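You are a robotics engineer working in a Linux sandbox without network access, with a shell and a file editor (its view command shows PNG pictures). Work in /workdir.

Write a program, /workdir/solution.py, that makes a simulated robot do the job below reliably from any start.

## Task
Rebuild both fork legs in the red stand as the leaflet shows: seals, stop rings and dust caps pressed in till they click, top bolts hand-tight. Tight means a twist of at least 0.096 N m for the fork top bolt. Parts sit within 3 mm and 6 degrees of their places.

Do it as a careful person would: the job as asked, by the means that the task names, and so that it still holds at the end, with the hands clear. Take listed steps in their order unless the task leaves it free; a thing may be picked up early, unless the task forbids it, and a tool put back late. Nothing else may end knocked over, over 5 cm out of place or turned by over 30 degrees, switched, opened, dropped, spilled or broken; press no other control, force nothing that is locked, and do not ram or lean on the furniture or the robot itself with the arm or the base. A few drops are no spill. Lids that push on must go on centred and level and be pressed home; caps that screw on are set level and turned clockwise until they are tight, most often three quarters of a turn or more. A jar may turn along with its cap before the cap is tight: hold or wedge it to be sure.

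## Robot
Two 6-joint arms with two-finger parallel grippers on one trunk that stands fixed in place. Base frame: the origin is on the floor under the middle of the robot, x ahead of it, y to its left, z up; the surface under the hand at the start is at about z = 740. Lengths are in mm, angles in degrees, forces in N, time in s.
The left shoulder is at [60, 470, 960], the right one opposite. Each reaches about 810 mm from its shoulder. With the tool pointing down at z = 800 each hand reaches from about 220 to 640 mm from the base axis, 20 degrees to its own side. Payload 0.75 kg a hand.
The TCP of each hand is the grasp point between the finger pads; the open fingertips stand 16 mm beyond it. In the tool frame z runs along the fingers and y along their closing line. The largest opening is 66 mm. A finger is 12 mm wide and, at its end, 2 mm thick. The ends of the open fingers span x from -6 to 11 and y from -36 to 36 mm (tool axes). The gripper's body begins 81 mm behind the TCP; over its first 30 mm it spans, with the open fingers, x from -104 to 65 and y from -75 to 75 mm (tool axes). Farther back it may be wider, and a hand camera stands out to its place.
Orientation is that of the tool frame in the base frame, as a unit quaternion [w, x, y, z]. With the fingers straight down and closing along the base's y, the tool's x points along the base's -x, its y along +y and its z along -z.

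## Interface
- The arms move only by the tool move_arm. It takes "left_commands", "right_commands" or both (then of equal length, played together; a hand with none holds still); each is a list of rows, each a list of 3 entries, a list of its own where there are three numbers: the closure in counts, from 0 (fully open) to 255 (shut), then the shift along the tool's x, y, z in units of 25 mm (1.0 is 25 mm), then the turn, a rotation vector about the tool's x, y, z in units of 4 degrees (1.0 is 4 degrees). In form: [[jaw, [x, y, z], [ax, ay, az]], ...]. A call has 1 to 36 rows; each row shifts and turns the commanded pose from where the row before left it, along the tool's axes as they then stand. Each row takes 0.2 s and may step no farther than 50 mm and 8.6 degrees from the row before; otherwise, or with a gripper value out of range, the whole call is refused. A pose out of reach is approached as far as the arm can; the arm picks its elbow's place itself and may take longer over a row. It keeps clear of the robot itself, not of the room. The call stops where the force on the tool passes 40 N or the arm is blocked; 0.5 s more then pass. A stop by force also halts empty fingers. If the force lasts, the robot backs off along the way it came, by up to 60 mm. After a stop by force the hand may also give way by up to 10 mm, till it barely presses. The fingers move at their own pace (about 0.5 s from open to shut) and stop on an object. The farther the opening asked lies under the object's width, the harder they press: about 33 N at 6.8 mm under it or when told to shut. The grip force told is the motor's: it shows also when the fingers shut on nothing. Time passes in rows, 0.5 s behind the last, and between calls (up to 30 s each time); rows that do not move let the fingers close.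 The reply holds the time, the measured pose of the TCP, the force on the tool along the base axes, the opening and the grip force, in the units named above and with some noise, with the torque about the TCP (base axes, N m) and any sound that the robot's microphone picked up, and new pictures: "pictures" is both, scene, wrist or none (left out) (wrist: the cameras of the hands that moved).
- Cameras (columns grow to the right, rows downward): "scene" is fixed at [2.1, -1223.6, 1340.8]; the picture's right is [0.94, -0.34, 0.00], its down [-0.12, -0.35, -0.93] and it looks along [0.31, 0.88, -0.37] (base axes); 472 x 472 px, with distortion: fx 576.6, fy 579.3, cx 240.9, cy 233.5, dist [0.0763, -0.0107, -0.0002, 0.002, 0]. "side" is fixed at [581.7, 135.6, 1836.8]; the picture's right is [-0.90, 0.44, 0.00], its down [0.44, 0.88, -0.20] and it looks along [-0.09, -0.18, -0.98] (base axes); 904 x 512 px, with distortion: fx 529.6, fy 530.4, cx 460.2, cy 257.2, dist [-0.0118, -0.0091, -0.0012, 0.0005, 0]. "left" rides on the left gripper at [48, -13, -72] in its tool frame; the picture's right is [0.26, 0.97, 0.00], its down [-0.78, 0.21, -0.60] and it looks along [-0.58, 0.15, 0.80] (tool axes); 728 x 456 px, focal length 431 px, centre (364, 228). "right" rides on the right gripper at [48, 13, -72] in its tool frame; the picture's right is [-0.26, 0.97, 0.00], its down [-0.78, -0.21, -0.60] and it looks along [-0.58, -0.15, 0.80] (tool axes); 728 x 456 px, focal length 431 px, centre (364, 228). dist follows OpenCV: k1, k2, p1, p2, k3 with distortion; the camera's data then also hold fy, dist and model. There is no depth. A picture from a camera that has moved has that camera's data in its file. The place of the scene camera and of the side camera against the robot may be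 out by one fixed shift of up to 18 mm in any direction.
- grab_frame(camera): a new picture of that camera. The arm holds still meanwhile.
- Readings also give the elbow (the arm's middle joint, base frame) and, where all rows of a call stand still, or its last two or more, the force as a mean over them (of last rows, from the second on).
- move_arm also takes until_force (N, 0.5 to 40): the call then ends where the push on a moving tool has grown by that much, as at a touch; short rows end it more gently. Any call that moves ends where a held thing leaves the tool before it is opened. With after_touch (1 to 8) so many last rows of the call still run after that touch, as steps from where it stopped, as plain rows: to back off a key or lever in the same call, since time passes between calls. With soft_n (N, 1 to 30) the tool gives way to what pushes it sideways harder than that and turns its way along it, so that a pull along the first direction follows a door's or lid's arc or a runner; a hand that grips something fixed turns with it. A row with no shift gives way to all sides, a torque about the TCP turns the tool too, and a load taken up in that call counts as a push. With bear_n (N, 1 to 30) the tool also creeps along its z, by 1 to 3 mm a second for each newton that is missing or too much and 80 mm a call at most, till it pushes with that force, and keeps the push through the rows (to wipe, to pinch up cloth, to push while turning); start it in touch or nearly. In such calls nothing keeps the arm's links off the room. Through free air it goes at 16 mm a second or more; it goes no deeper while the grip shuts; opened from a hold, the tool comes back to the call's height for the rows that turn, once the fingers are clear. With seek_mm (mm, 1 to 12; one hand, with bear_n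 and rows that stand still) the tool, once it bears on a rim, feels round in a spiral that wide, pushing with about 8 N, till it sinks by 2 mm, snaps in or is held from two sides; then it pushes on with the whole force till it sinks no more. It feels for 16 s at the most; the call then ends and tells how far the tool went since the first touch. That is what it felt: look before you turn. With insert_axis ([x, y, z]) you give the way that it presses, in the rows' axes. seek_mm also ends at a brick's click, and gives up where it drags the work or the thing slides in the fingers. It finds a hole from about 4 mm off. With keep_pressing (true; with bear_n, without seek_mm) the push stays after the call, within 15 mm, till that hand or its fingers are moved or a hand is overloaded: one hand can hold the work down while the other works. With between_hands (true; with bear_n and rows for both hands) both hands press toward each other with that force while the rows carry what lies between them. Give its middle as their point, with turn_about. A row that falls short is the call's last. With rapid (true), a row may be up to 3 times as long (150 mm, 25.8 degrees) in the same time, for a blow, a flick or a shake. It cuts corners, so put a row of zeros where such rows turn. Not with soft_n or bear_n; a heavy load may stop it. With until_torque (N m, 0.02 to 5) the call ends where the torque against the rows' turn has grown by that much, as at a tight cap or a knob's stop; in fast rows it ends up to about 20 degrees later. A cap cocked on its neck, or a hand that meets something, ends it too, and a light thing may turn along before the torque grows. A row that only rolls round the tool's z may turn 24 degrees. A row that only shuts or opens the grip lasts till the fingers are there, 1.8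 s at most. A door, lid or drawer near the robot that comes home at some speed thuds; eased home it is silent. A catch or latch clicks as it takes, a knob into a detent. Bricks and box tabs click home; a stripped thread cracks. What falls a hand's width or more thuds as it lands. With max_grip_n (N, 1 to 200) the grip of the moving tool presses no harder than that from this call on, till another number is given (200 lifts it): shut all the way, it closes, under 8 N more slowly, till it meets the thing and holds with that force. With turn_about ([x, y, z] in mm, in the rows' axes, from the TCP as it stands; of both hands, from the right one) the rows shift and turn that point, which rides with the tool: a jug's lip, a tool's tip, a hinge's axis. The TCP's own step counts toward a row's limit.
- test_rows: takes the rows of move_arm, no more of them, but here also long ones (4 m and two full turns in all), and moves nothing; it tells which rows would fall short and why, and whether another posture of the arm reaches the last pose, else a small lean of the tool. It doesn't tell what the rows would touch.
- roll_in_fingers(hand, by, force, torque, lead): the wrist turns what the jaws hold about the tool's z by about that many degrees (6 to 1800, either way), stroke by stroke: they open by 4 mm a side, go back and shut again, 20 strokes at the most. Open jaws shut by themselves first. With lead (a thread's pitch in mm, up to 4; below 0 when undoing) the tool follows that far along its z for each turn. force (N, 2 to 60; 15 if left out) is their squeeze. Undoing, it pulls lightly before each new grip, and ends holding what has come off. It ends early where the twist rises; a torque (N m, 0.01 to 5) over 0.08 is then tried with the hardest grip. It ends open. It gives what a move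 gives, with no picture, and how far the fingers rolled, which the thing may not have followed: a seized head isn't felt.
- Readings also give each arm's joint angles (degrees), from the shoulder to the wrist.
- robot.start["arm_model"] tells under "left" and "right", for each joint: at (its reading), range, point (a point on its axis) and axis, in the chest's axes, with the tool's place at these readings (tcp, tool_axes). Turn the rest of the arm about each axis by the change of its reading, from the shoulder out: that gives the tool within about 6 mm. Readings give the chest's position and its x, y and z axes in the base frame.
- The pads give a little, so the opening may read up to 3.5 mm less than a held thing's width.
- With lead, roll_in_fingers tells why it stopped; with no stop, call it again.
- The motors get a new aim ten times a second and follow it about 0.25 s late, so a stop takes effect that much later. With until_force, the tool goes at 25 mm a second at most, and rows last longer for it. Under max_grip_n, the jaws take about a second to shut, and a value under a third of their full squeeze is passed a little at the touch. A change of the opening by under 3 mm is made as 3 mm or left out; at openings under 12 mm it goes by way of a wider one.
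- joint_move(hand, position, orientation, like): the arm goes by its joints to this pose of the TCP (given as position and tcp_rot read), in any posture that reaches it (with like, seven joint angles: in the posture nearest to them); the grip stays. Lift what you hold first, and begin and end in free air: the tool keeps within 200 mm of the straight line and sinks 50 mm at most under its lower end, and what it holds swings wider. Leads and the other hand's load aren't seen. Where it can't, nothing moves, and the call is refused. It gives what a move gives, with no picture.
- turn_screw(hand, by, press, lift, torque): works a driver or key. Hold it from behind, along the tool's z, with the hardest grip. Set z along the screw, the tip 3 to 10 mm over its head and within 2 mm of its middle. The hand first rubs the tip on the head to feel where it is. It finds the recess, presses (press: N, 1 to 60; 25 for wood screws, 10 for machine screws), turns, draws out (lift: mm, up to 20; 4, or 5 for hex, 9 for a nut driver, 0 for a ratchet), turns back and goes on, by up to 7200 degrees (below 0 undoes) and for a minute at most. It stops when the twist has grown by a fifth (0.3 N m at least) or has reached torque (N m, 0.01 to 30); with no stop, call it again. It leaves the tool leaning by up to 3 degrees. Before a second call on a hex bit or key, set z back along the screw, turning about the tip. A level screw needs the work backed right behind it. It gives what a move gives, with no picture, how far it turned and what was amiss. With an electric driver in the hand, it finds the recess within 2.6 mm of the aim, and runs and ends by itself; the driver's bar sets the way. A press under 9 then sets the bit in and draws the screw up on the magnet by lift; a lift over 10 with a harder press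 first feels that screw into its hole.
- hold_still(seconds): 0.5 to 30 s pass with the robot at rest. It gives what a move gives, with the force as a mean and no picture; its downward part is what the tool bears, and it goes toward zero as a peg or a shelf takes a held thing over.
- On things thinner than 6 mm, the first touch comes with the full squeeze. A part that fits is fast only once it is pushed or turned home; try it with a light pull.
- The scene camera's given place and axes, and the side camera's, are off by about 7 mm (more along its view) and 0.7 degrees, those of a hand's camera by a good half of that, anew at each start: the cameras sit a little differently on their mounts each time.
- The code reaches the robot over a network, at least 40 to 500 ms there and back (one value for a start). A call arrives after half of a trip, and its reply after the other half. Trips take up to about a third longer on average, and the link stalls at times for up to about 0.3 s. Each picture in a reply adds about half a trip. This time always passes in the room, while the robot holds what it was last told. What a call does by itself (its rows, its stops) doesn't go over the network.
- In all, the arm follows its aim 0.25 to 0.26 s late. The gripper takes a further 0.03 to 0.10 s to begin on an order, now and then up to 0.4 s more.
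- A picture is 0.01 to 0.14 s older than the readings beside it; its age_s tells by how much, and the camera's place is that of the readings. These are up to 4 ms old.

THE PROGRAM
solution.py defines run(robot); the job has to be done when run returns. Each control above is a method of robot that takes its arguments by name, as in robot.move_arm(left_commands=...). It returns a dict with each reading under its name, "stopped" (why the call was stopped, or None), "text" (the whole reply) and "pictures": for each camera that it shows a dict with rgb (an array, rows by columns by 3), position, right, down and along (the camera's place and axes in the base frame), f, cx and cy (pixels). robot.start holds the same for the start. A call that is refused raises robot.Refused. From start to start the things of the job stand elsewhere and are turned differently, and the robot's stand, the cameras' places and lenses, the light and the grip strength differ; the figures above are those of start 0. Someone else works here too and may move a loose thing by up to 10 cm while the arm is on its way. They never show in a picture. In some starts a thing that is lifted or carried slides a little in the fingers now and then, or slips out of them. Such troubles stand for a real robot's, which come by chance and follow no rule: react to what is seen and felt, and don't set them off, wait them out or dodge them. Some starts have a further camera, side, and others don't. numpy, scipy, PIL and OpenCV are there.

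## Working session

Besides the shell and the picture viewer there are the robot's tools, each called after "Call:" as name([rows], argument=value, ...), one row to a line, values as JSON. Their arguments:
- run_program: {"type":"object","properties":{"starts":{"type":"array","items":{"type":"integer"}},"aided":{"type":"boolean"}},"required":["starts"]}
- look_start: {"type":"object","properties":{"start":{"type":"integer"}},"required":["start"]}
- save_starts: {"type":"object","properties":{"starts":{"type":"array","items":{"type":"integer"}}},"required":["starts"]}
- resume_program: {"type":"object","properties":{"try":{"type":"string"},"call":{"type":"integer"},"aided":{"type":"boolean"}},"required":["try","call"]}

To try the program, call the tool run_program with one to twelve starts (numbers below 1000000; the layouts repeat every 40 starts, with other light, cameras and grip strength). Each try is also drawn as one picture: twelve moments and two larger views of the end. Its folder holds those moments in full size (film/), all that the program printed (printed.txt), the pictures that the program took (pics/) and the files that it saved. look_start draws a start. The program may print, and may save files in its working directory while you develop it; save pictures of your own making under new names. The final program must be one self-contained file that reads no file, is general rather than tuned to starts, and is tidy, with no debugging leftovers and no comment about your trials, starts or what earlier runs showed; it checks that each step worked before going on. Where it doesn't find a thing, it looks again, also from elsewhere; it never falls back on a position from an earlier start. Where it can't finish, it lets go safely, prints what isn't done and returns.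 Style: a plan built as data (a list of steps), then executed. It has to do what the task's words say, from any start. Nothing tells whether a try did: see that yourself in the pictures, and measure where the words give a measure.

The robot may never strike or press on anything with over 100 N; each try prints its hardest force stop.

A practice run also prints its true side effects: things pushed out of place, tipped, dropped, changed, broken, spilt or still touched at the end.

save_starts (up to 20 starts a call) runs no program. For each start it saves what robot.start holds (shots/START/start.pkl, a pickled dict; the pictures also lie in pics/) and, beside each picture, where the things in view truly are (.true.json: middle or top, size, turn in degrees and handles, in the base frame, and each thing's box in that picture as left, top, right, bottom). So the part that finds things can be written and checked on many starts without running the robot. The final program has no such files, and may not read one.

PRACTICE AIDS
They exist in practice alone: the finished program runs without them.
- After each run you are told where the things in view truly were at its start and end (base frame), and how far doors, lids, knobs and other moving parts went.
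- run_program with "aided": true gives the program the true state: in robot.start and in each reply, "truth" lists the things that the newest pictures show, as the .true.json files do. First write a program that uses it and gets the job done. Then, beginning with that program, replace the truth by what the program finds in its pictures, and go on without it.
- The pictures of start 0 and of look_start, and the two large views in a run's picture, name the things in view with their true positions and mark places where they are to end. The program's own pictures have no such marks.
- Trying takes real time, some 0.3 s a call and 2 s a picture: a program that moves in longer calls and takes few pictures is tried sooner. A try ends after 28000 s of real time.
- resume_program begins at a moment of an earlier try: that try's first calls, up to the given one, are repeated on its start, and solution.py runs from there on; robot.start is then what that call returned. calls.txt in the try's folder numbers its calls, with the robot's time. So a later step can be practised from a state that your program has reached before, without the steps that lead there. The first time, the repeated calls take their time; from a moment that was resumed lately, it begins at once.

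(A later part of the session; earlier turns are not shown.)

```bash
cd /workdir; cat src/70_fetching.py
```

```text
# ---------------------------------------------------------------------------------------------------- fetching parts

STOCK = dict({kind: 2 for kind in HANDLING}, driver=1)
SURE, SEEN = 0.6, 0.45
SURE_OF = {"ring": 0.45, "damper": 0.52, "spring": 0.55, "spacer": 0.68}
TABLE_LOW, TABLE_HIGH = np.array([230.0, -620]), np.array([760.0, 620])
PINCH = frame([2.0, 0, 8])
IN_HAND_SPREAD = np.array([2.0, 0.5, 2.0, 1.0, 6.0, 1.0])
# How far a part is tipped and how high it is over the floor when it is let go, from the best way to the last resort.
RELEASES = ((0, 0), (7, 0), (14, 1), (24, 4), (40, 15))


def squeeze_of(arm):
    """How the fingers make a held rubber ring oval, as a stretch of its own frame."""
    if not HANDLING[arm.held.kind].gap:
        return np.eye(3)
    across = unit(arm.held.pose[1, :3] * [1, 1, 0])
    along, share = np.cross(Z, across), max(0.0, 1 - arm.gap / (2 * arm.held.shape.radius))
    return np.eye(3) - 0.5 * share * np.outer(across, across) + 0.1 * share * np.outer(along, along)


class Porter(Crew):
    """Knows where the loose parts lie, and takes them up and puts them down."""

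    def __init__(self, robot):
        super().__init__(robot)
        self.fitted, self.driver_home = set(), None

    def missing(self, kind):
        held = [arm.held for arm in self.arms.values() if arm.held]
        return (STOCK[kind] - sum(part.kind == kind for part in self.room.parts + held)
                - sum((hand, kind) in self.fitted for hand in HANDS))

    def note(self, fits):
        """Notes the surest of some sightings (part, by how much it is surer than need be), as far as parts are missing."""
        for part, surplus in sorted(fits, key=lambda fit: -fit[1]):
            if surplus > 0 and self.missing(part.kind) > 0 and not taken(part.place, self.room.parts):
                self.room.parts.append(part)

    def census(self, views, kinds, low=TABLE_LOW, high=TABLE_HIGH):
        """Notes the missing parts of these kinds that the views show, at their homes or anywhere else."""
        for home in self.room.homes:
            if home.kind in kinds and not taken(home.place, self.room.parts):
                others = bodies_near(home.place, self.room.parts)
                part, sureness = refit(best_views(views, home.pose, others), home.kind, home.pose, others, 1.0, 0.5)
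                self.note([(Part(home.kind, home.pose) if norm(part.place - home.place) < 2.5 else part, sureness - SEEN)])
        self.note([(part, sureness - SURE_OF.get(kind, SURE)) for kind in kinds if self.missing(kind) > 0
                   for part, sureness in spot(views, kind, low, high, self.room.parts)])

    def take_stock(self):
        """Finds the kit and all its loose parts."""
        views = [view for arm in self.arms.values() for view in self.survey(arm)]
        self.room.parts = [part for part in self.room.parts if part.place[2] > RIM - 30]
        self.census(views, STOCK)
        for kind in STOCK:
            self.search(kind)

    def search(self, kind, around=None):
        """Looks for the missing parts of a kind, first round a place and then all over the table."""
        cells = floor_cells(TABLE_LOW + 30, TABLE_HIGH - 30)
        apart = norm((cells - (DRIVER_HOME if around is None else around))[:, :2])
        for radius, distance in ((125, 270), (300, 320), (900, 360))[2 * (around is None):]:
            for arm in sorted(self.arms.values(), key=lambda arm: norm(cells[apart.argmin()] - arm.base)):
                own = cells[(apart < radius) & (cells[:, 1] * SIDE[arm.hand] > -70)]
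                if self.missing(kind) <= 0 or len(own) < 10:
                    continue
                self.park(arm.other)
                self.unanchor(arm)
                views, margin = [], 25 + SHAPES[kind].top
                for view in self.sweep(arm, own, distance):
                    views.append(view)
                    self.census(views, [kind], own[:, :2].min(0) - margin, own[:, :2].max(0) + margin)
                    if self.missing(kind) <= 0:
                        break

    def sight(self, arm, part):
        """Looks at a part from near by and corrects its pose. A part that is not there any more counts as lost."""
        view, = self.look(arm)
        others = bodies_near(part.place, [other for other in self.room.parts if other is not part])
        if view.shows(carry(part.pose, circle(part.shape.radius / 2)), others).mean() < 0.25 and part.kind != "tube":
            return
        level = abs(part.pose[2, 2]) > 0.996 or (abs(part.pose[2, 2]) < 0.02 and part.kind in HOLDERS)
        found, sureness = refit([view], part.kind, part.pose, others, 2.0, 0.7 if level else 4.0, (26, 9, 4, 2))
        if sureness < SEEN:
            self.room.parts.remove(part)
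            arm.lost = part
            raise Trouble("the %s is not where it was" % part.kind)
        part.pose = found.pose

    def approach(self, arm, part, grasps, costs):
        """Brings the open hand before a part and looks at it. Gives the best pick, if there is one."""
        for attempt in range(5):
            pick, expected = plan_pick(arm, part, grasps, costs), part.pose
            if np.isinf(pick.cost):
                return None
            arm.jaw = jaw_for(pick.gap)
            arm.shunned.append(arm.joints_for(part.pose @ pick.grasp))
            if arm.travel_to_any([arm.joints_for(drawn_back(part.pose @ pick.grasp, ENTRY))]):
                self.sight(arm, part)
                knuckle = carry(pick.grasp, -Z * 22)
                if norm(carry(part.pose, knuckle) - carry(expected, knuckle)) < 4 + 2 * attempt:
                    return pick
                arm.shunned.pop()
        return None

    def take(self, arm, part, grasps, costs):
        """Picks a part up in the best way, which is shunned from then on if it fails. Tells whether there is a way at all."""
        self.park(arm.other)
        self.unanchor(arm)
        pick = self.approach(arm, part, grasps, costs)
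        if pick is None:
            return False
        arm.glide(drawn_back(part.pose @ pick.grasp, HOVER), 12)
        self.sight(arm, part)
        goal = part.pose @ pick.grasp
        tips = carry(goal, finger_balls(pick.gap)[:, :3])
        grazing = self.room.distance(tips, [part] + [(hand, part.kind) for hand in HANDS]).min() < 1.0
        goal = shifted(goal, Z * 2 * grazing)
        arm.glide(shifted(drawn_back(goal, 1), Z), 7)
        arm.settle(goal, PINCH[:3, 3], 0.8, 1.2, 10, height=0.6)
        if grazing:
            arm.dip(PINCH[:3, 3], 4)
        self.grip(arm, part)
        arm.glide(shifted(arm.pose, Z * 45), 8)
        self.find_in_hand(arm, self.look(arm))
        arm.shunned.pop()
        self.room.homes = [home for home in self.room.homes if norm(home.place - part.place) > 10]
        return True

    def grip(self, arm, part):
        """Shuts the fingers on a part, which draws its axis into their middle plane."""
        handling, pose = HANDLING[part.kind], inverse(arm.pose) @ part.pose
        if handling.either_end and pose[2, 2] > 0:
            pose = pose @ UPSIDE_DOWN
        if part.kind == "driver" and self.driver_home is None:
            self.driver_home = part.pose if part.pose[2, 2] > 0.99 else frame(DRIVER_HOME)
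        middle, axis = pose[:3, 3], pose[:3, 2]
        pinched = middle + axis * ((PINCH[:3, 3] - middle) @ axis)
        straight = frame(pinched * [1, 0, 1], turn_onto(axis, axis * [1, 0, 1]))
        self.room.parts.remove(part)
        arm.held = Part(part.kind, straight @ shifted(pose, -pinched))
        if handling.gap:
            arm.set_gap(handling.width + 1.5, 2, max_grip_n=handling.force)
        arm.set_gap(handling.gap, 3, max_grip_n=handling.force)
        if not (handling.gap or arm.feels_held()):
            arm.lose()

    def find_in_hand(self, arm, views, others=()):
        """Measures how the held part sits in the fingers, also when it has swung or slid in them. Tells whether it is seen."""
        kind, tool = arm.held.kind, views[0].tool
        pivot = tool @ PINCH

        def fitted(guess):
            pose, share, count = fit_body(views, arm.held.shape, guess, IN_HAND_SPREAD, pivot, others, (25, 8, 4, 2),
                                          squeeze_of(arm))
            return (0.6 * share + 0.4 * likeness(views, kind, pose, others)) * (count > 15), pose

        sureness, pose = fitted(tool @ arm.held.pose)
        if sureness < 0.62:
            guesses = [shifted(pivot @ frame(np.zeros(3), about(1, swing)) @ inverse(PINCH) @ arm.held.pose, -Z * slide)
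                       for slide in (0, 5, 10) for swing in (0, 7, -7, 15, -15, 28, -28) if slide or swing]
            guesses.sort(key=lambda guess: -likeness(views, kind, guess, others))
            best = max(map(fitted, guesses[:2]), key=lambda fit: fit[0])
            if best[0] > max(0.55 if others else 0.42, sureness + 0.08):
                sureness, pose = best
        if not arm.feels_held() and (sureness < 0.4 or not HANDLING[kind].gap):
            arm.lose()
        if sureness > 0.35:
            arm.held.pose = inverse(tool) @ pose
        return sureness > 0.35

    def let_go(self, arm):
        """Opens the fingers and takes the hand away. Gives the part as it was at that moment."""
        part, arm.held = Part(arm.held.kind, arm.pose @ arm.held.pose), None
        arm.set_gap(release_gap(part.kind), 2)
        self.room.parts.append(part)
        arm.clear_off()
        return part

    def rests(self, arm, kind):
        """Poses in which a part can be laid aside on an arm's half of the tray: in its holder, or where there is most room."""
        if kind in HOLDERS and not taken(holder_pose(kind, arm.hand)[:3, 3], self.room.parts):
            return [holder_pose(kind, arm.hand)]
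        cells = floor_cells((320, 40), (540, 340)) * [1, SIDE[arm.hand], 1]
        around = np.array([circle(radius, 0, 20) for radius in range(0, 70, 5)])
        room = np.cumprod((self.room.distance(cells[:, None, None] + around) > 5.5).all(2), 1).sum(1)
        spots = [cells[np.argmax(room - norm(cells[:, :2] - [x, y * SIDE[arm.hand]]) / 40)] for x, y in ((420, 250), (340, 70))]
        return [shifted(pose, np.r_[spot[:2], TRAY]) for spot in spots for pose in attitudes(kind) if pose[2, 2] > -0.5]

    @staticmethod
    def leant(arm, poses, lean):
        """Poses of the held part, tipped so that the fingers point more steeply down, and no lower than they were."""
        tools = poses @ inverse(arm.held.pose)
        headings = about(2, np.degrees(np.arctan2(tools[..., 1, 2], tools[..., 0, 2])))
        tipped = frame(poses[..., :3, 3], headings @ about(1, lean) @ np.swapaxes(headings, -1, -2) @ poses[..., :3, :3])
        outline = carry(inverse(arm.held.pose), arm.load[:, :3])
        sunk = (poses[..., 2, :3] @ outline.T).min(-1) - (tipped[..., 2, :3] @ outline.T).min(-1)
        return shifted(tipped, Z * np.maximum(sunk, 0)[..., None])

    def set_down(self, arm, rests):
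        """Puts the held part down at the handiest of some poses, tipped only if it must be, and looks whether it stays."""
        kind, angles = arm.held.kind, np.arange(-180, 180, 6)
        self.park(arm.other)
        self.unanchor(arm)
        resting = np.array([turned_about(rest, angles) for rest in rests]).reshape(-1, 4, 4)
        given = np.tile(np.abs(angles) / 4 * (kind == "driver"), len(rests)) + 3 * (resting[:, 2, 2] < 0.5)
        poses = np.array([shifted(self.leant(arm, resting, lean), Z * drop) for lean, drop in RELEASES])
        tools = poses @ inverse(arm.held.pose)
        cost = pose_costs(arm, [tools, shifted(tools, Z * 45)], release_gap(kind), [(hand, kind) for hand in HANDS if kind in THIN],
                          -4.0, given=given + np.sum(RELEASES, 1)[:, None])
        if np.isinf(cost.min()):
            raise Trouble("the %s hand finds no way to put the %s down" % (arm.hand, kind))
        best = np.unravel_index(cost.argmin(), cost.shape)
        if not arm.travel_to_any([arm.joints_for(shifted(tools[best], Z * 45))]):
            raise Trouble("the %s hand cannot get to where it would put the %s down" % (arm.hand, kind))
        self.find_in_hand(arm, self.look(arm))
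        goal = poses[best] @ inverse(arm.held.pose)
        arm.glide(shifted(goal, Z * 6))
        arm.settle(goal, arm.held.place, 1.0, 1.5, 5, hover=(2.5, 9))
        for _ in range(2):
            if arm.above(goal, arm.held.place) > 1.5:
                arm.dip(arm.held.place, arm.above(goal, arm.held.place) + 1)
        part = self.let_go(arm)
        part.pose = resting[best[1]]
        self.room.homes.append(Part(kind, part.pose))
        self.sight(arm, part)

    def put_aside(self, arm):
        """Puts the driver back where it stood, and any other part where it can be taken up anew."""
        if arm.held.kind == "driver":
            self.set_down(arm, [self.driver_home])
            self.driver_home = None
        else:
            self.set_down(arm, self.rests(arm, arm.held.kind))

    def relay(self, arm, part, grasps, costs):
        """Moves a part, with either hand and in any grasp, to where the arm can take it in one of the grasps it needs."""
        rests = self.rests(arm, part.kind)
        handy = np.array([plan_pick(arm, Part(part.kind, rest), grasps, costs).cost for rest in rests])
        any_grasps = grasps_of(part.kind, ALL_TILTS)[0]
        for k in np.argsort(handy)[:np.isfinite(handy).sum()]:
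            for porter in (arm, arm.other):
                if self.take(porter, part, any_grasps, set_down_costs(porter, part.kind, any_grasps, rests[k])):
                    self.set_down(porter, [rests[k]])
                    return self.room.parts[-1]
        raise Trouble("the hands find no way to take the %s" % part.kind)

    def fetch(self, arm, kind, spot):
        """Takes up a part so that the arm can then hold it upright at a spot."""
        for hand in self.arms.values():
            if hand.held and (hand is not arm or hand.held.kind != kind):
                self.put_aside(hand)
        if arm.held:
            return
        grasps, costs = grasps_of(kind)
        costs = costs + set_down_costs(arm, kind, grasps, frame(spot))
        if not any(part.kind == kind for part in self.room.parts):
            self.search(kind)
        parts = [part for part in self.room.parts if part.kind == kind]
        if not parts:
            raise Trouble("no %s is to be seen" % kind)
        part = max(parts, key=lambda part: part.place[1] * SIDE[arm.hand] + 1000 * (part.place[2] > 900))
        if not self.take(arm, part, grasps, costs) and not self.take(arm, self.relay(arm, part, grasps, costs), grasps, costs):
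            raise Trouble("the %s hand finds no way to take the %s" % (arm.hand, kind))
```

```bash
cd /workdir; cat src/75_fitting.py
```

```text
# ---------------------------------------------------------------------------------------------------- fitting parts

@dataclass(frozen=True)
class Seat:
    """Where a part goes: through which mouth, and how high its middle is then.

    It hovers over the mouth till it is centred to within so many mm. Its tip enters to a first depth, helped by pushes
    if need be, and is then led on to a last one. The fingers stay over the mouth by a margin.
    """
    mouth: str
    height: float
    within: float
    entry: float
    depth: float = 0.0
    margin: float = 1.0
    pushes: tuple = ()
    hover: float = 3.0


SEATS = {
    "washer": Seat("leg", 940.3, 0.8, 0, margin=0.3),
    "seal": Seat("leg", 948, 0.6, 5, margin=0),
    "ring": Seat("leg", 954, 0.8, 0, margin=0.3),
    "driver": Seat("leg", 983, 0.8, 5, pushes=(6, 11), hover=4.5),
    "tube": Seat("leg", 936, 0.8, 20, 150, 7, (4, 8)),
    "cap": Seat("tube top", 965, 0.5, 0),
    "damper": Seat("tube top", 856, 1.2, 12, 90, 1.5),
    "spring": Seat("tube top", 966, 0.8, 9, 60, 3, (2,)),
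    "spacer": Seat("tube top", 1039, 0.6, 6, 12, 1.5, (2,)),
    "bolt": Seat("tube top", 1072, 0.6, 5.5, pushes=(2, 4)),
}
OUT_IN_THE_OPEN = ("driver", "tube", "cap", "bolt")
# Under which part's top the driver's face is led before it presses, as a depth under the leg's mouth.
DRIVING_DEPTH = {"seal": 9.0, "ring": 7.5}
FIRM_PUSH = (8, 13, 18, 22, 25, 28, 31, 33, 35, 36, 37)
CAP_TOP = 973.5
# For a part that is caught askew on its mouth: the opening of the fingers that level it, and how far past the mouth they go.
TAMPING = {"washer": (22, 1), "seal": (22, 1), "ring": (22, 1), "cap": (30, 8)}


def mouth_of(hand, kind):
    return SHAPES[SEATS[kind].mouth], frame(LEG[hand])


def tilt_of(part):
    return angle_between(part.pose[:3, 2] * np.sign(part.pose[2, 2]), Z)


def over_mouth(part):
    """How far the highest point of a part stands over its mouth."""
    tilt = np.radians(tilt_of(part))
    return part.place[2] + part.shape.top * np.cos(tilt) + part.shape.radius * np.sin(tilt) - SHAPES[SEATS[part.kind].mouth].top


def sticks_out(part):
    """Whether a part at its mouth is caught there instead of being on the way to its seat."""
    if part.kind in ("driver", "tube", "bolt"):
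        return part.kind == "driver" or part.place[2] > SEATS[part.kind].height + 4 or tilt_of(part) > 9
    return over_mouth(part) > {"washer": 0, "ring": 0, "seal": 2}.get(part.kind, 4)


class Fitter(Porter):
    """Puts the parts into the legs. Each leg is built by the arm on its side while the other one looks on."""

    def __init__(self, robot):
        super().__init__(robot)
        self.cap_height, self.clicks_before, self.anchored = {}, {}, {}

    def tip(self, arm):
        return carry(arm.held.pose, Z * arm.held.shape.bottom)

    def over(self, arm, height, aside=np.zeros(3)):
        """The tool's pose with the held part upright and its tip so high over the mouth, or as low as the fingers allow."""
        seat, part = SEATS[arm.held.kind], arm.pose @ arm.held.pose
        mouth = SHAPES[seat.mouth]
        upright = frame(LEG[arm.hand] + aside + Z * (mouth.top + height - arm.held.shape.bottom),
                        turn_onto(part[:3, 2], Z) @ part[:3, :3])
        tool = upright @ inverse(arm.held.pose)
        fingers = carry(tool, finger_balls(arm.gap)[:, :3])
        above = fingers[norm((fingers - LEG[arm.hand])[:, :2]) < mouth.radius + 3, 2]
        return shifted(tool, Z * max(0.0, mouth.top + seat.margin - above.min(initial=np.inf)))

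    def watch(self, arm, target):
        """Brings the other arm's camera to where it sees a target beside this arm. Gives the arms that can look."""
        watcher, (centres, radii) = arm.other, arm.balls(arm.q, loaded=False)

        def blocked(_, cameras):
            line = target + np.linspace(0.3, 1, 8)[:, None, None] * (cameras[:, :3, 3] - target)
            room = self.room.distance(line, [(arm.hand, "leg"), (arm.hand, "tube")]).min(0)
            hand = (cdist(line.reshape(-1, 3), centres[0]) - radii).min(1).reshape(line.shape[:2]).min(0)
            return 0.4 * np.maximum(25 - room, 0) + 0.4 * np.maximum(25 - hand, 0)

        return [arm, watcher] if self.face(watcher, target, (145, 185, 240), 22, blocked, 18) else [arm]

    def gauge(self, arms, afresh=False):
        """Measures the held part against the mouth. Tells whether it was seen well.

        The mouth is found afresh only while the part is high over it and hides little. An onlooker that misses it is left out.
        """
        arm, mouth = arms[0], mouth_of(arms[0].hand, arms[0].held.kind)
        for looker in arms:
            looker.base = self.anchored.get(looker.hand, looker.base)
        views = self.look(*arms)
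        if afresh:
            held = [(arm.held.shape, arm.pose @ arm.held.pose)]
            seen = [anchor(view, *mouth, held) or anchor(view, *mouth, held, 5.0) for view in views]
            if not any(seen):
                return False
            if not seen[-1]:
                del arms[1:], views[1:]
            self.anchored = {looker.hand: looker.base for looker in arms}
        if not self.find_in_hand(arm, views, [mouth]):
            return False
        tool = views[0].tool
        pose = fit_together(views, mouth, arm.held.shape, tool @ arm.held.pose, IN_HAND_SPREAD / 2, tool @ PINCH, squeeze_of(arm))
        arm.held.pose = inverse(views[0].tool) @ pose
        return True

    def bring_over(self, arm):
        """Carries the held part over its mouth. Gives the arms that can look at it there."""
        kind, shape = arm.held.kind, arm.held.shape
        seat = SEATS[kind]
        top = SHAPES[seat.mouth].top
        poses = turned_about(frame(LEG[arm.hand] + Z * (top + 5 - shape.bottom)), np.arange(0, 360, 4)) @ inverse(arm.held.pose)
        sinking = min(5 + max(seat.entry, seat.depth), carry(poses[0], LOWEST_CORNER[180])[2] - top - seat.margin - 5)
        stages = [poses, shifted(poses, Z * 22), shifted(poses, -Z * max(sinking, 0))]
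        cost = pose_costs(arm, stages, release_gap(kind), fingers=-1)
        if kind == "bolt":
            cost = cost + np.minimum(np.roll(cost, 9), 12)
        if np.isinf(cost.min()):
            self.put_aside(arm)
            raise Trouble("the %s sits in the hand so that it cannot be put in" % kind)
        joints = [arm.joints_for(poses[cost.argmin()]) for poses in stages]
        self.park(arm.other)
        if not arm.travel_to_any([joints[1]]):
            raise Trouble("the %s hand cannot get over the leg" % arm.hand)
        self.anchored = {}
        arm.claims = joints + [arm.joints_for(drawn_back(stages[2][cost.argmin()], 45))]
        arms = self.watch(arm, LEG[arm.hand] + Z * (top + 5))
        arm.claims = []
        return arms

    def centre(self, arms, aside):
        """Measures and corrects till a dip of the shoulder alone would bring the held part into the middle of the mouth."""
        arm = arms[0]
        seat, lean = SEATS[arm.held.kind], np.clip(80 / arm.held.shape.length, 0.7, 2.0)
        for attempt in range(6):
            arm.settle(self.over(arm, 0, aside), self.tip(arm), 0.65 * seat.within, lean, 6, hover=(seat.hover, seat.hover + 6))
            if self.gauge(arms):
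                goal = self.over(arm, 0, aside)
                miss = arm.miss(goal, self.tip(arm), after_dip=True)
                if (norm(miss[:2]) < seat.within * (1 + attempt / 4) and norm(miss[3:]) < 2 * lean
                        and seat.hover - 2 < self.short_of(arm, goal) < seat.hover + 8):
                    return True
        return False

    def short_of(self, arm, goal):
        return arm.above(goal, self.tip(arm))

    def enter(self, arms):
        """Dips the centred part into the mouth, or down onto it. Tells whether it has got there."""
        arm, seat = arms[0], SEATS[arms[0].held.kind]
        goal = self.over(arm, -seat.entry)
        arm.dip(self.tip(arm), self.short_of(arm, self.over(arm, -min(seat.entry + 0.5, 7) if seat.entry else 0.3)))
        if seat.entry > 7:
            arm.glide(goal, 2.5, touching=True)
        for _ in range(0 if seat.entry > 7 else 1 if seat.entry else 2):
            if self.short_of(arm, goal) > 0.8:
                arm.dip(self.tip(arm), min((2 if seat.entry else 1) * self.short_of(arm, goal), 4))
        for force in seat.pushes:
            if self.short_of(arm, goal) > 2:
                arm.push(self.tip(arm), [force])
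        seen = self.gauge(arms)
        tip = carry(arm.pose, self.tip(arm)) - LEG[arm.hand] - Z * SHAPES[seat.mouth].top
        upright = angle_between((arm.pose @ arm.held.pose)[:3, 2], Z) < 7
        if not seat.entry:
            return norm(tip[:2]) < 2 * seat.within + 0.5 * (not seen) and upright
        return norm(tip[:2]) < 3 and -tip[2] > 0.55 * seat.entry and upright

    def lower(self, arm):
        """Leads the part that has entered farther down, as long as it follows."""
        depth = SEATS[arm.held.kind].depth
        for stage in np.linspace(0, depth, 1 + int(np.ceil(depth / 40)))[1:]:
            goal = self.over(arm, -stage)
            if arm.glide(goal, 2.0 if depth < 20 else 5.0, touching=True) or self.short_of(arm, goal) > 10:
                return

    def lead_in(self, arm):
        """Leads the held part into its mouth as far as the fingers can follow, or else puts it aside. Tells which."""
        kind, arms = arm.held.kind, self.bring_over(arm)
        seat = SEATS[kind]
        for attempt in range(3 if kind == "driver" else 5):
            if not (self.gauge(arms, afresh=True) or self.gauge(arms, afresh=True)):
                arm.shunned.append(arm.q)
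                break
            arm.glide(self.over(arm, seat.hover + 4), 5)
            self.gauge(arms)
            if self.centre(arms, (attempt > 2) * 0.7 * about(2, 180 * attempt) @ unit(arm.pose[:3, 2] * [1, 1, 0])) and self.enter(arms):
                self.lower(arm)
                return True
            self.lift_out(arm, 22)
        self.put_aside(arm)
        return False

    def lift_out(self, arm, height):
        """Raises the held part till its tip is so high over the mouth."""
        top = SHAPES[SEATS[arm.held.kind].mouth].top
        arm.glide(shifted(arm.pose, Z * max(top + height - carry(arm.pose, self.tip(arm))[2], 2)), 5, touching=True)

    def put_in(self, hand, kind):
        arm = self.arms[hand]
        self.clicks_before.setdefault((hand, kind), arm.clicks)
        if (hand, kind) in self.fitted:
            return
        self.fetch(arm, kind, LEG[hand] + Z * (SHAPES[SEATS[kind].mouth].top + 5 - SHAPES[kind].bottom))
        if not self.lead_in(arm):
            raise Trouble("the %s does not go into its mouth" % kind)
        if kind == "bolt":
            self.start_thread(arm)
        arm.lost = self.let_go(arm)
        self.trace(arm)
        if (hand, kind) not in self.fitted:
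            raise Trouble("the %s has not gone into its place" % kind)

    # -- checking

    def trace(self, arm):
        """Finds out what has become of a part that has left the hand. If it left at its mouth and lies nowhere, it is inside."""
        part = arm.lost
        self.room.parts = [other for other in self.room.parts if other.kind != part.kind or norm(other.place - part.place) > 15]
        at_mouth = norm((part.place - LEG[arm.hand])[:2]) < 30 and part.place[2] > RIM - 30
        if not (at_mouth and self.inspect(arm, part)):
            missing = self.missing(part.kind)
            self.search(part.kind, part.place)
            if at_mouth and part.kind not in OUT_IN_THE_OPEN and self.missing(part.kind) == missing:
                self.fitted.add((arm.hand, part.kind))
        arm.lost = None

    def doubt(self, hand, kind, why):
        """Takes a part for lost at its seat, so that it is looked for again."""
        self.fitted.discard((hand, kind))
        self.arms[hand].lost = Part(kind, frame(LEG[hand] + Z * max(SEATS[kind].height, SHAPES[SEATS[kind].mouth].top)))
        raise Trouble(why)

    def inspect(self, arm, part, tamped=False):
        """Looks for a part at its mouth. Tells whether it has been found, be it in its place or caught on the way."""
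        hand, kind, leg = arm.hand, part.kind, LEG[arm.hand]
        mouth = mouth_of(hand, "cap" if kind == "tube" else kind)
        if kind == "tube":
            self.room.columns[hand, "tube"] = (leg, 13, TUBE_TOP)
        self.room.parts.append(part)
        views = self.views_of(arm, leg + Z * mouth[0].top, 35 if kind in OUT_IN_THE_OPEN else 60)
        self.room.parts.remove(part)
        seen = [anchor(view, *mouth) for view in views]
        if kind == "tube":
            if any(seen):
                self.fitted.add((hand, kind))
                return True
            del self.room.columns[hand, "tube"]
        found, sureness = self.find_on_mouth(views, part, mouth)
        if sureness > SURE and sticks_out(found):
            if kind in TAMPING and not tamped and self.tamp(arm, found):
                return self.inspect(arm, found, tamped=True)
            self.room.parts.append(found)
            return True
        if kind == "cap":
            return self.find_cap(arm, views)
        if kind in ("damper", "spring"):
            placed = carry(part.pose, Z * part.shape.bottom)[2] < TUBE_TOP - 8
        elif sureness > SURE:
            placed = norm((found.place - leg)[:2]) < 4
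        else:
            pose = frame(leg + Z * SEATS[kind].height)
            found, sureness = refit(views[:1], kind, pose, [mouth], 1.0, 2.0)
            placed = kind not in ("driver", "tube") and sureness > 0.3 and norm(found.place - pose[:3, 3]) < 5
        if placed:
            self.fitted.add((hand, kind))
            if kind == "bolt":
                self.room.columns[hand, "tube"] = (leg, 13, TUBE_TOP + 19)
        return placed

    def views_of(self, arm, target, dip):
        """Fresh views of a target: from the arm's own best vantage, and from the other arm if that looks on."""
        self.face(arm, target, (135, 175, 230), dip, room=18)
        return self.look(*[arm, arm.other][:1 + (np.abs(arm.other.q - PARKED).max() > 8)])

    @staticmethod
    def find_on_mouth(views, part, mouth):
        """The best fit of a part on a mouth, near where it left the hand, and its sureness."""
        tilts = [(0, 0)] + [(tilt, way) for tilt in (15, 30) for way in range(0, 360, 45) if part.shape.length < 70]
        upright = turn_onto(part.pose[:3, 2], Z) @ part.pose[:3, :3] if part.shape.length < 70 else part.pose[:3, :3]
        guesses = [frame(part.place - Z * sunk, about(2, way) @ about(1, tilt) @ about(2, -way) @ upright)
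                   for sunk in (0, 4, 8) for tilt, way in tilts]
        alike = np.array([likeness(views, part.kind, guess, [mouth]) for guess in guesses])
        fits = [refit(views, part.kind, guesses[k], [mouth], 2.5, 8.0, (20, 8, 4, 2)) for k in np.argsort(-alike)[:3]]
        return max(fits, key=lambda fit: fit[1])

    def find_cap(self, arm, views):
        """Looks how far the dust cap has slid down the tube. Tells whether it is on the tube at all."""
        leg = LEG[arm.hand]
        view = self.views_of(arm, leg + Z * (CAP_TOP + 12), 25)[0]
        bodies = [LEGS[HANDS.index(arm.hand)], (SHAPES["tube"], frame(leg + Z * SEATS["tube"].height))]
        anchor(view, *bodies[0], [(SHAPES["cap"], frame(leg + Z * SEATS["cap"].height)), bodies[1]])
        guesses = [frame(leg + Z * height) for height in np.arange(SEATS["cap"].height, TUBE_TOP, 4)]
        alike = [likeness(views + [view], "cap", guess, bodies) for guess in guesses]
        cap, sureness = refit(views + [view], "cap", guesses[np.argmax(alike)], bodies, 1.0, 3.0)
        if sureness > SEEN:
            self.fitted.add((arm.hand, "cap"))
            self.cap_height[arm.hand] = cap.place[2]
            self.room.columns[arm.hand, "cap"] = (leg, 20, cap.place[2] + cap.shape.top)
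        return sureness > SEEN

    # -- pressing

    def clicked(self, hand, kind):
        return self.arms[hand].clicks > self.clicks_before[hand, kind]

    def tamp(self, arm, part):
        """Levels a part that is caught on its mouth under the lower edges of both fingers. Tells whether they reach it."""
        (gap, depth), mouth = TAMPING[part.kind], mouth_of(arm.hand, part.kind)
        way = grasp(70, 180, 0, 22)
        poses = turned_about(frame(LEG[arm.hand] + Z * mouth[0].top), np.arange(0, 360, 5)) @ way
        cost = pose_costs(arm, [shifted(poses, Z * 3), shifted(poses, Z * 45)], gap, fingers=-2)
        goal, point = poses[cost.argmin()], inverse(way)[:3, 3]
        high = over_mouth(part) + 3
        self.park(arm.other)
        arm.jaw = jaw_for(gap)
        self.room.parts.append(part)
        there = np.isfinite(cost.min()) and arm.travel_to_any([arm.joints_for(shifted(goal, Z * (high + 22)))])
        self.room.parts.remove(part)
        if not there:
            return False
        anchor(self.look(arm)[0], *(LEGS[HANDS.index(arm.hand)] if part.kind != "cap" else mouth), [(part.shape, part.pose)])
        arm.glide(shifted(goal, Z * (high + 4)), 5)
        arm.settle(goal, point, 0.6, 2.0, 6, hover=(high, high + 8))
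        self.bear_down(arm, shifted(goal, -Z * depth), point, 4.0, 5.0)
        arm.glide(shifted(goal, Z * (high + 22)), 5, touching=True)
        return True

    @staticmethod
    def bear_down(arm, goal, point, step, lag):
        """Dips a point of the tool toward a goal step by step, till it is there or stays behind by more than a lag."""
        wanted = arm.above(goal, point)
        while arm.above(goal, point) > 0.5 and arm.above(goal, point) - wanted < lag:
            wanted = min(wanted, arm.above(goal, point)) - step
            if arm.dip(point, arm.above(goal, point) - wanted):
                return

    def drive_home(self, hand, kind):
        """Presses the part in the leg's mouth home with the driver."""
        arm = self.arms[hand]
        if not self.clicked(hand, kind):
            self.fetch(arm, "driver", LEG[hand] + Z * (RIM + 35))
            if self.lead_in(arm):
                arm.glide(self.over(arm, -DRIVING_DEPTH[kind]), 1.5, touching=True)
                if not self.clicked(hand, kind):
                    arm.push(self.tip(arm), FIRM_PUSH)
                self.lift_out(arm, 28)
        elif not arm.held and self.driver_home is not None:
            self.fetch(arm, "driver", self.driver_home[:3, 3])
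        if arm.held:
            self.put_aside(arm)
        if not self.clicked(hand, kind):
            self.doubt(hand, kind, "the %s does not click" % kind)

    def press_cap(self, hand, kind):
        """Presses the dust cap home with the fingertips on both sides of the tube."""
        if self.clicked(hand, kind):
            return
        arm, ways = self.arms[hand], list(itertools.product(range(42, 70, 4), (0, 180)))
        raised = max(0.0, self.cap_height[hand] - SEATS[kind].height)
        grasps = np.array([grasp(tilt, roll, 0, 0) for tilt, roll in ways])
        goals = turned_about(frame(LEG[hand] + Z * CAP_TOP), np.arange(0, 360, 6))[None] @ grasps[:, None]
        highs = shifted(goals, Z * (raised + 8))
        before = shifted(self.before(highs), Z * 8)
        cost = pose_costs(arm, [shifted(goals, Z * 8), highs, before], 46, [(hand, "cap")],
                          given=np.array([[((tilt - 55) / 10) ** 2 + 3 * (roll == 0)] for tilt, roll in ways]))
        best = np.unravel_index(cost.argmin(), cost.shape)
        goal, corner = goals[best], LOWEST_CORNER[ways[best[0]][1]]
        self.park(arm.other)
        arm.jaw = jaw_for(46)
        if np.isinf(cost.min()) or not arm.travel_to_any([arm.joints_for(before[best])]):
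            raise Trouble("the %s hand cannot reach the dust cap" % hand)
        for _ in range(2):
            anchor(self.look(arm)[0], SHAPES["capped leg" if raised < 3 else "leg"], frame(LEG[hand]))
            arm.glide(highs[best])
        arm.set_gap(29.5, 2)
        for height in np.arange(raised - 4, 7, -10):
            if arm.glide(shifted(goal, Z * height), 3, touching=True) or arm.above(goal, corner) > height + 8:
                break
        else:
            arm.settle(goal, corner, 0.7, 1.5, 6, hover=(3, 10))
            arm.dip(corner, arm.above(goal, corner) + 2)
            if not self.clicked(hand, kind):
                arm.push(corner, FIRM_PUSH[:7])
        arm.glide(shifted(arm.pose, Z * 10), 4, touching=True)
        arm.set_gap(46, 2)
        arm.glide(self.before(arm.pose), 10, touching=True)
        if not self.clicked(hand, kind):
            self.doubt(hand, kind, "the dust cap does not click")
        if self.find_cap(arm, []) and self.cap_height[hand] > SEATS[kind].height + 4:
            self.clicks_before[hand, kind] = arm.clicks
            raise Trouble("the dust cap is not home")

    @staticmethod
    def before(poses):
        return shifted(poses, -50 * unit(poses[..., :3, 2] * [1, 1, 0]))
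```

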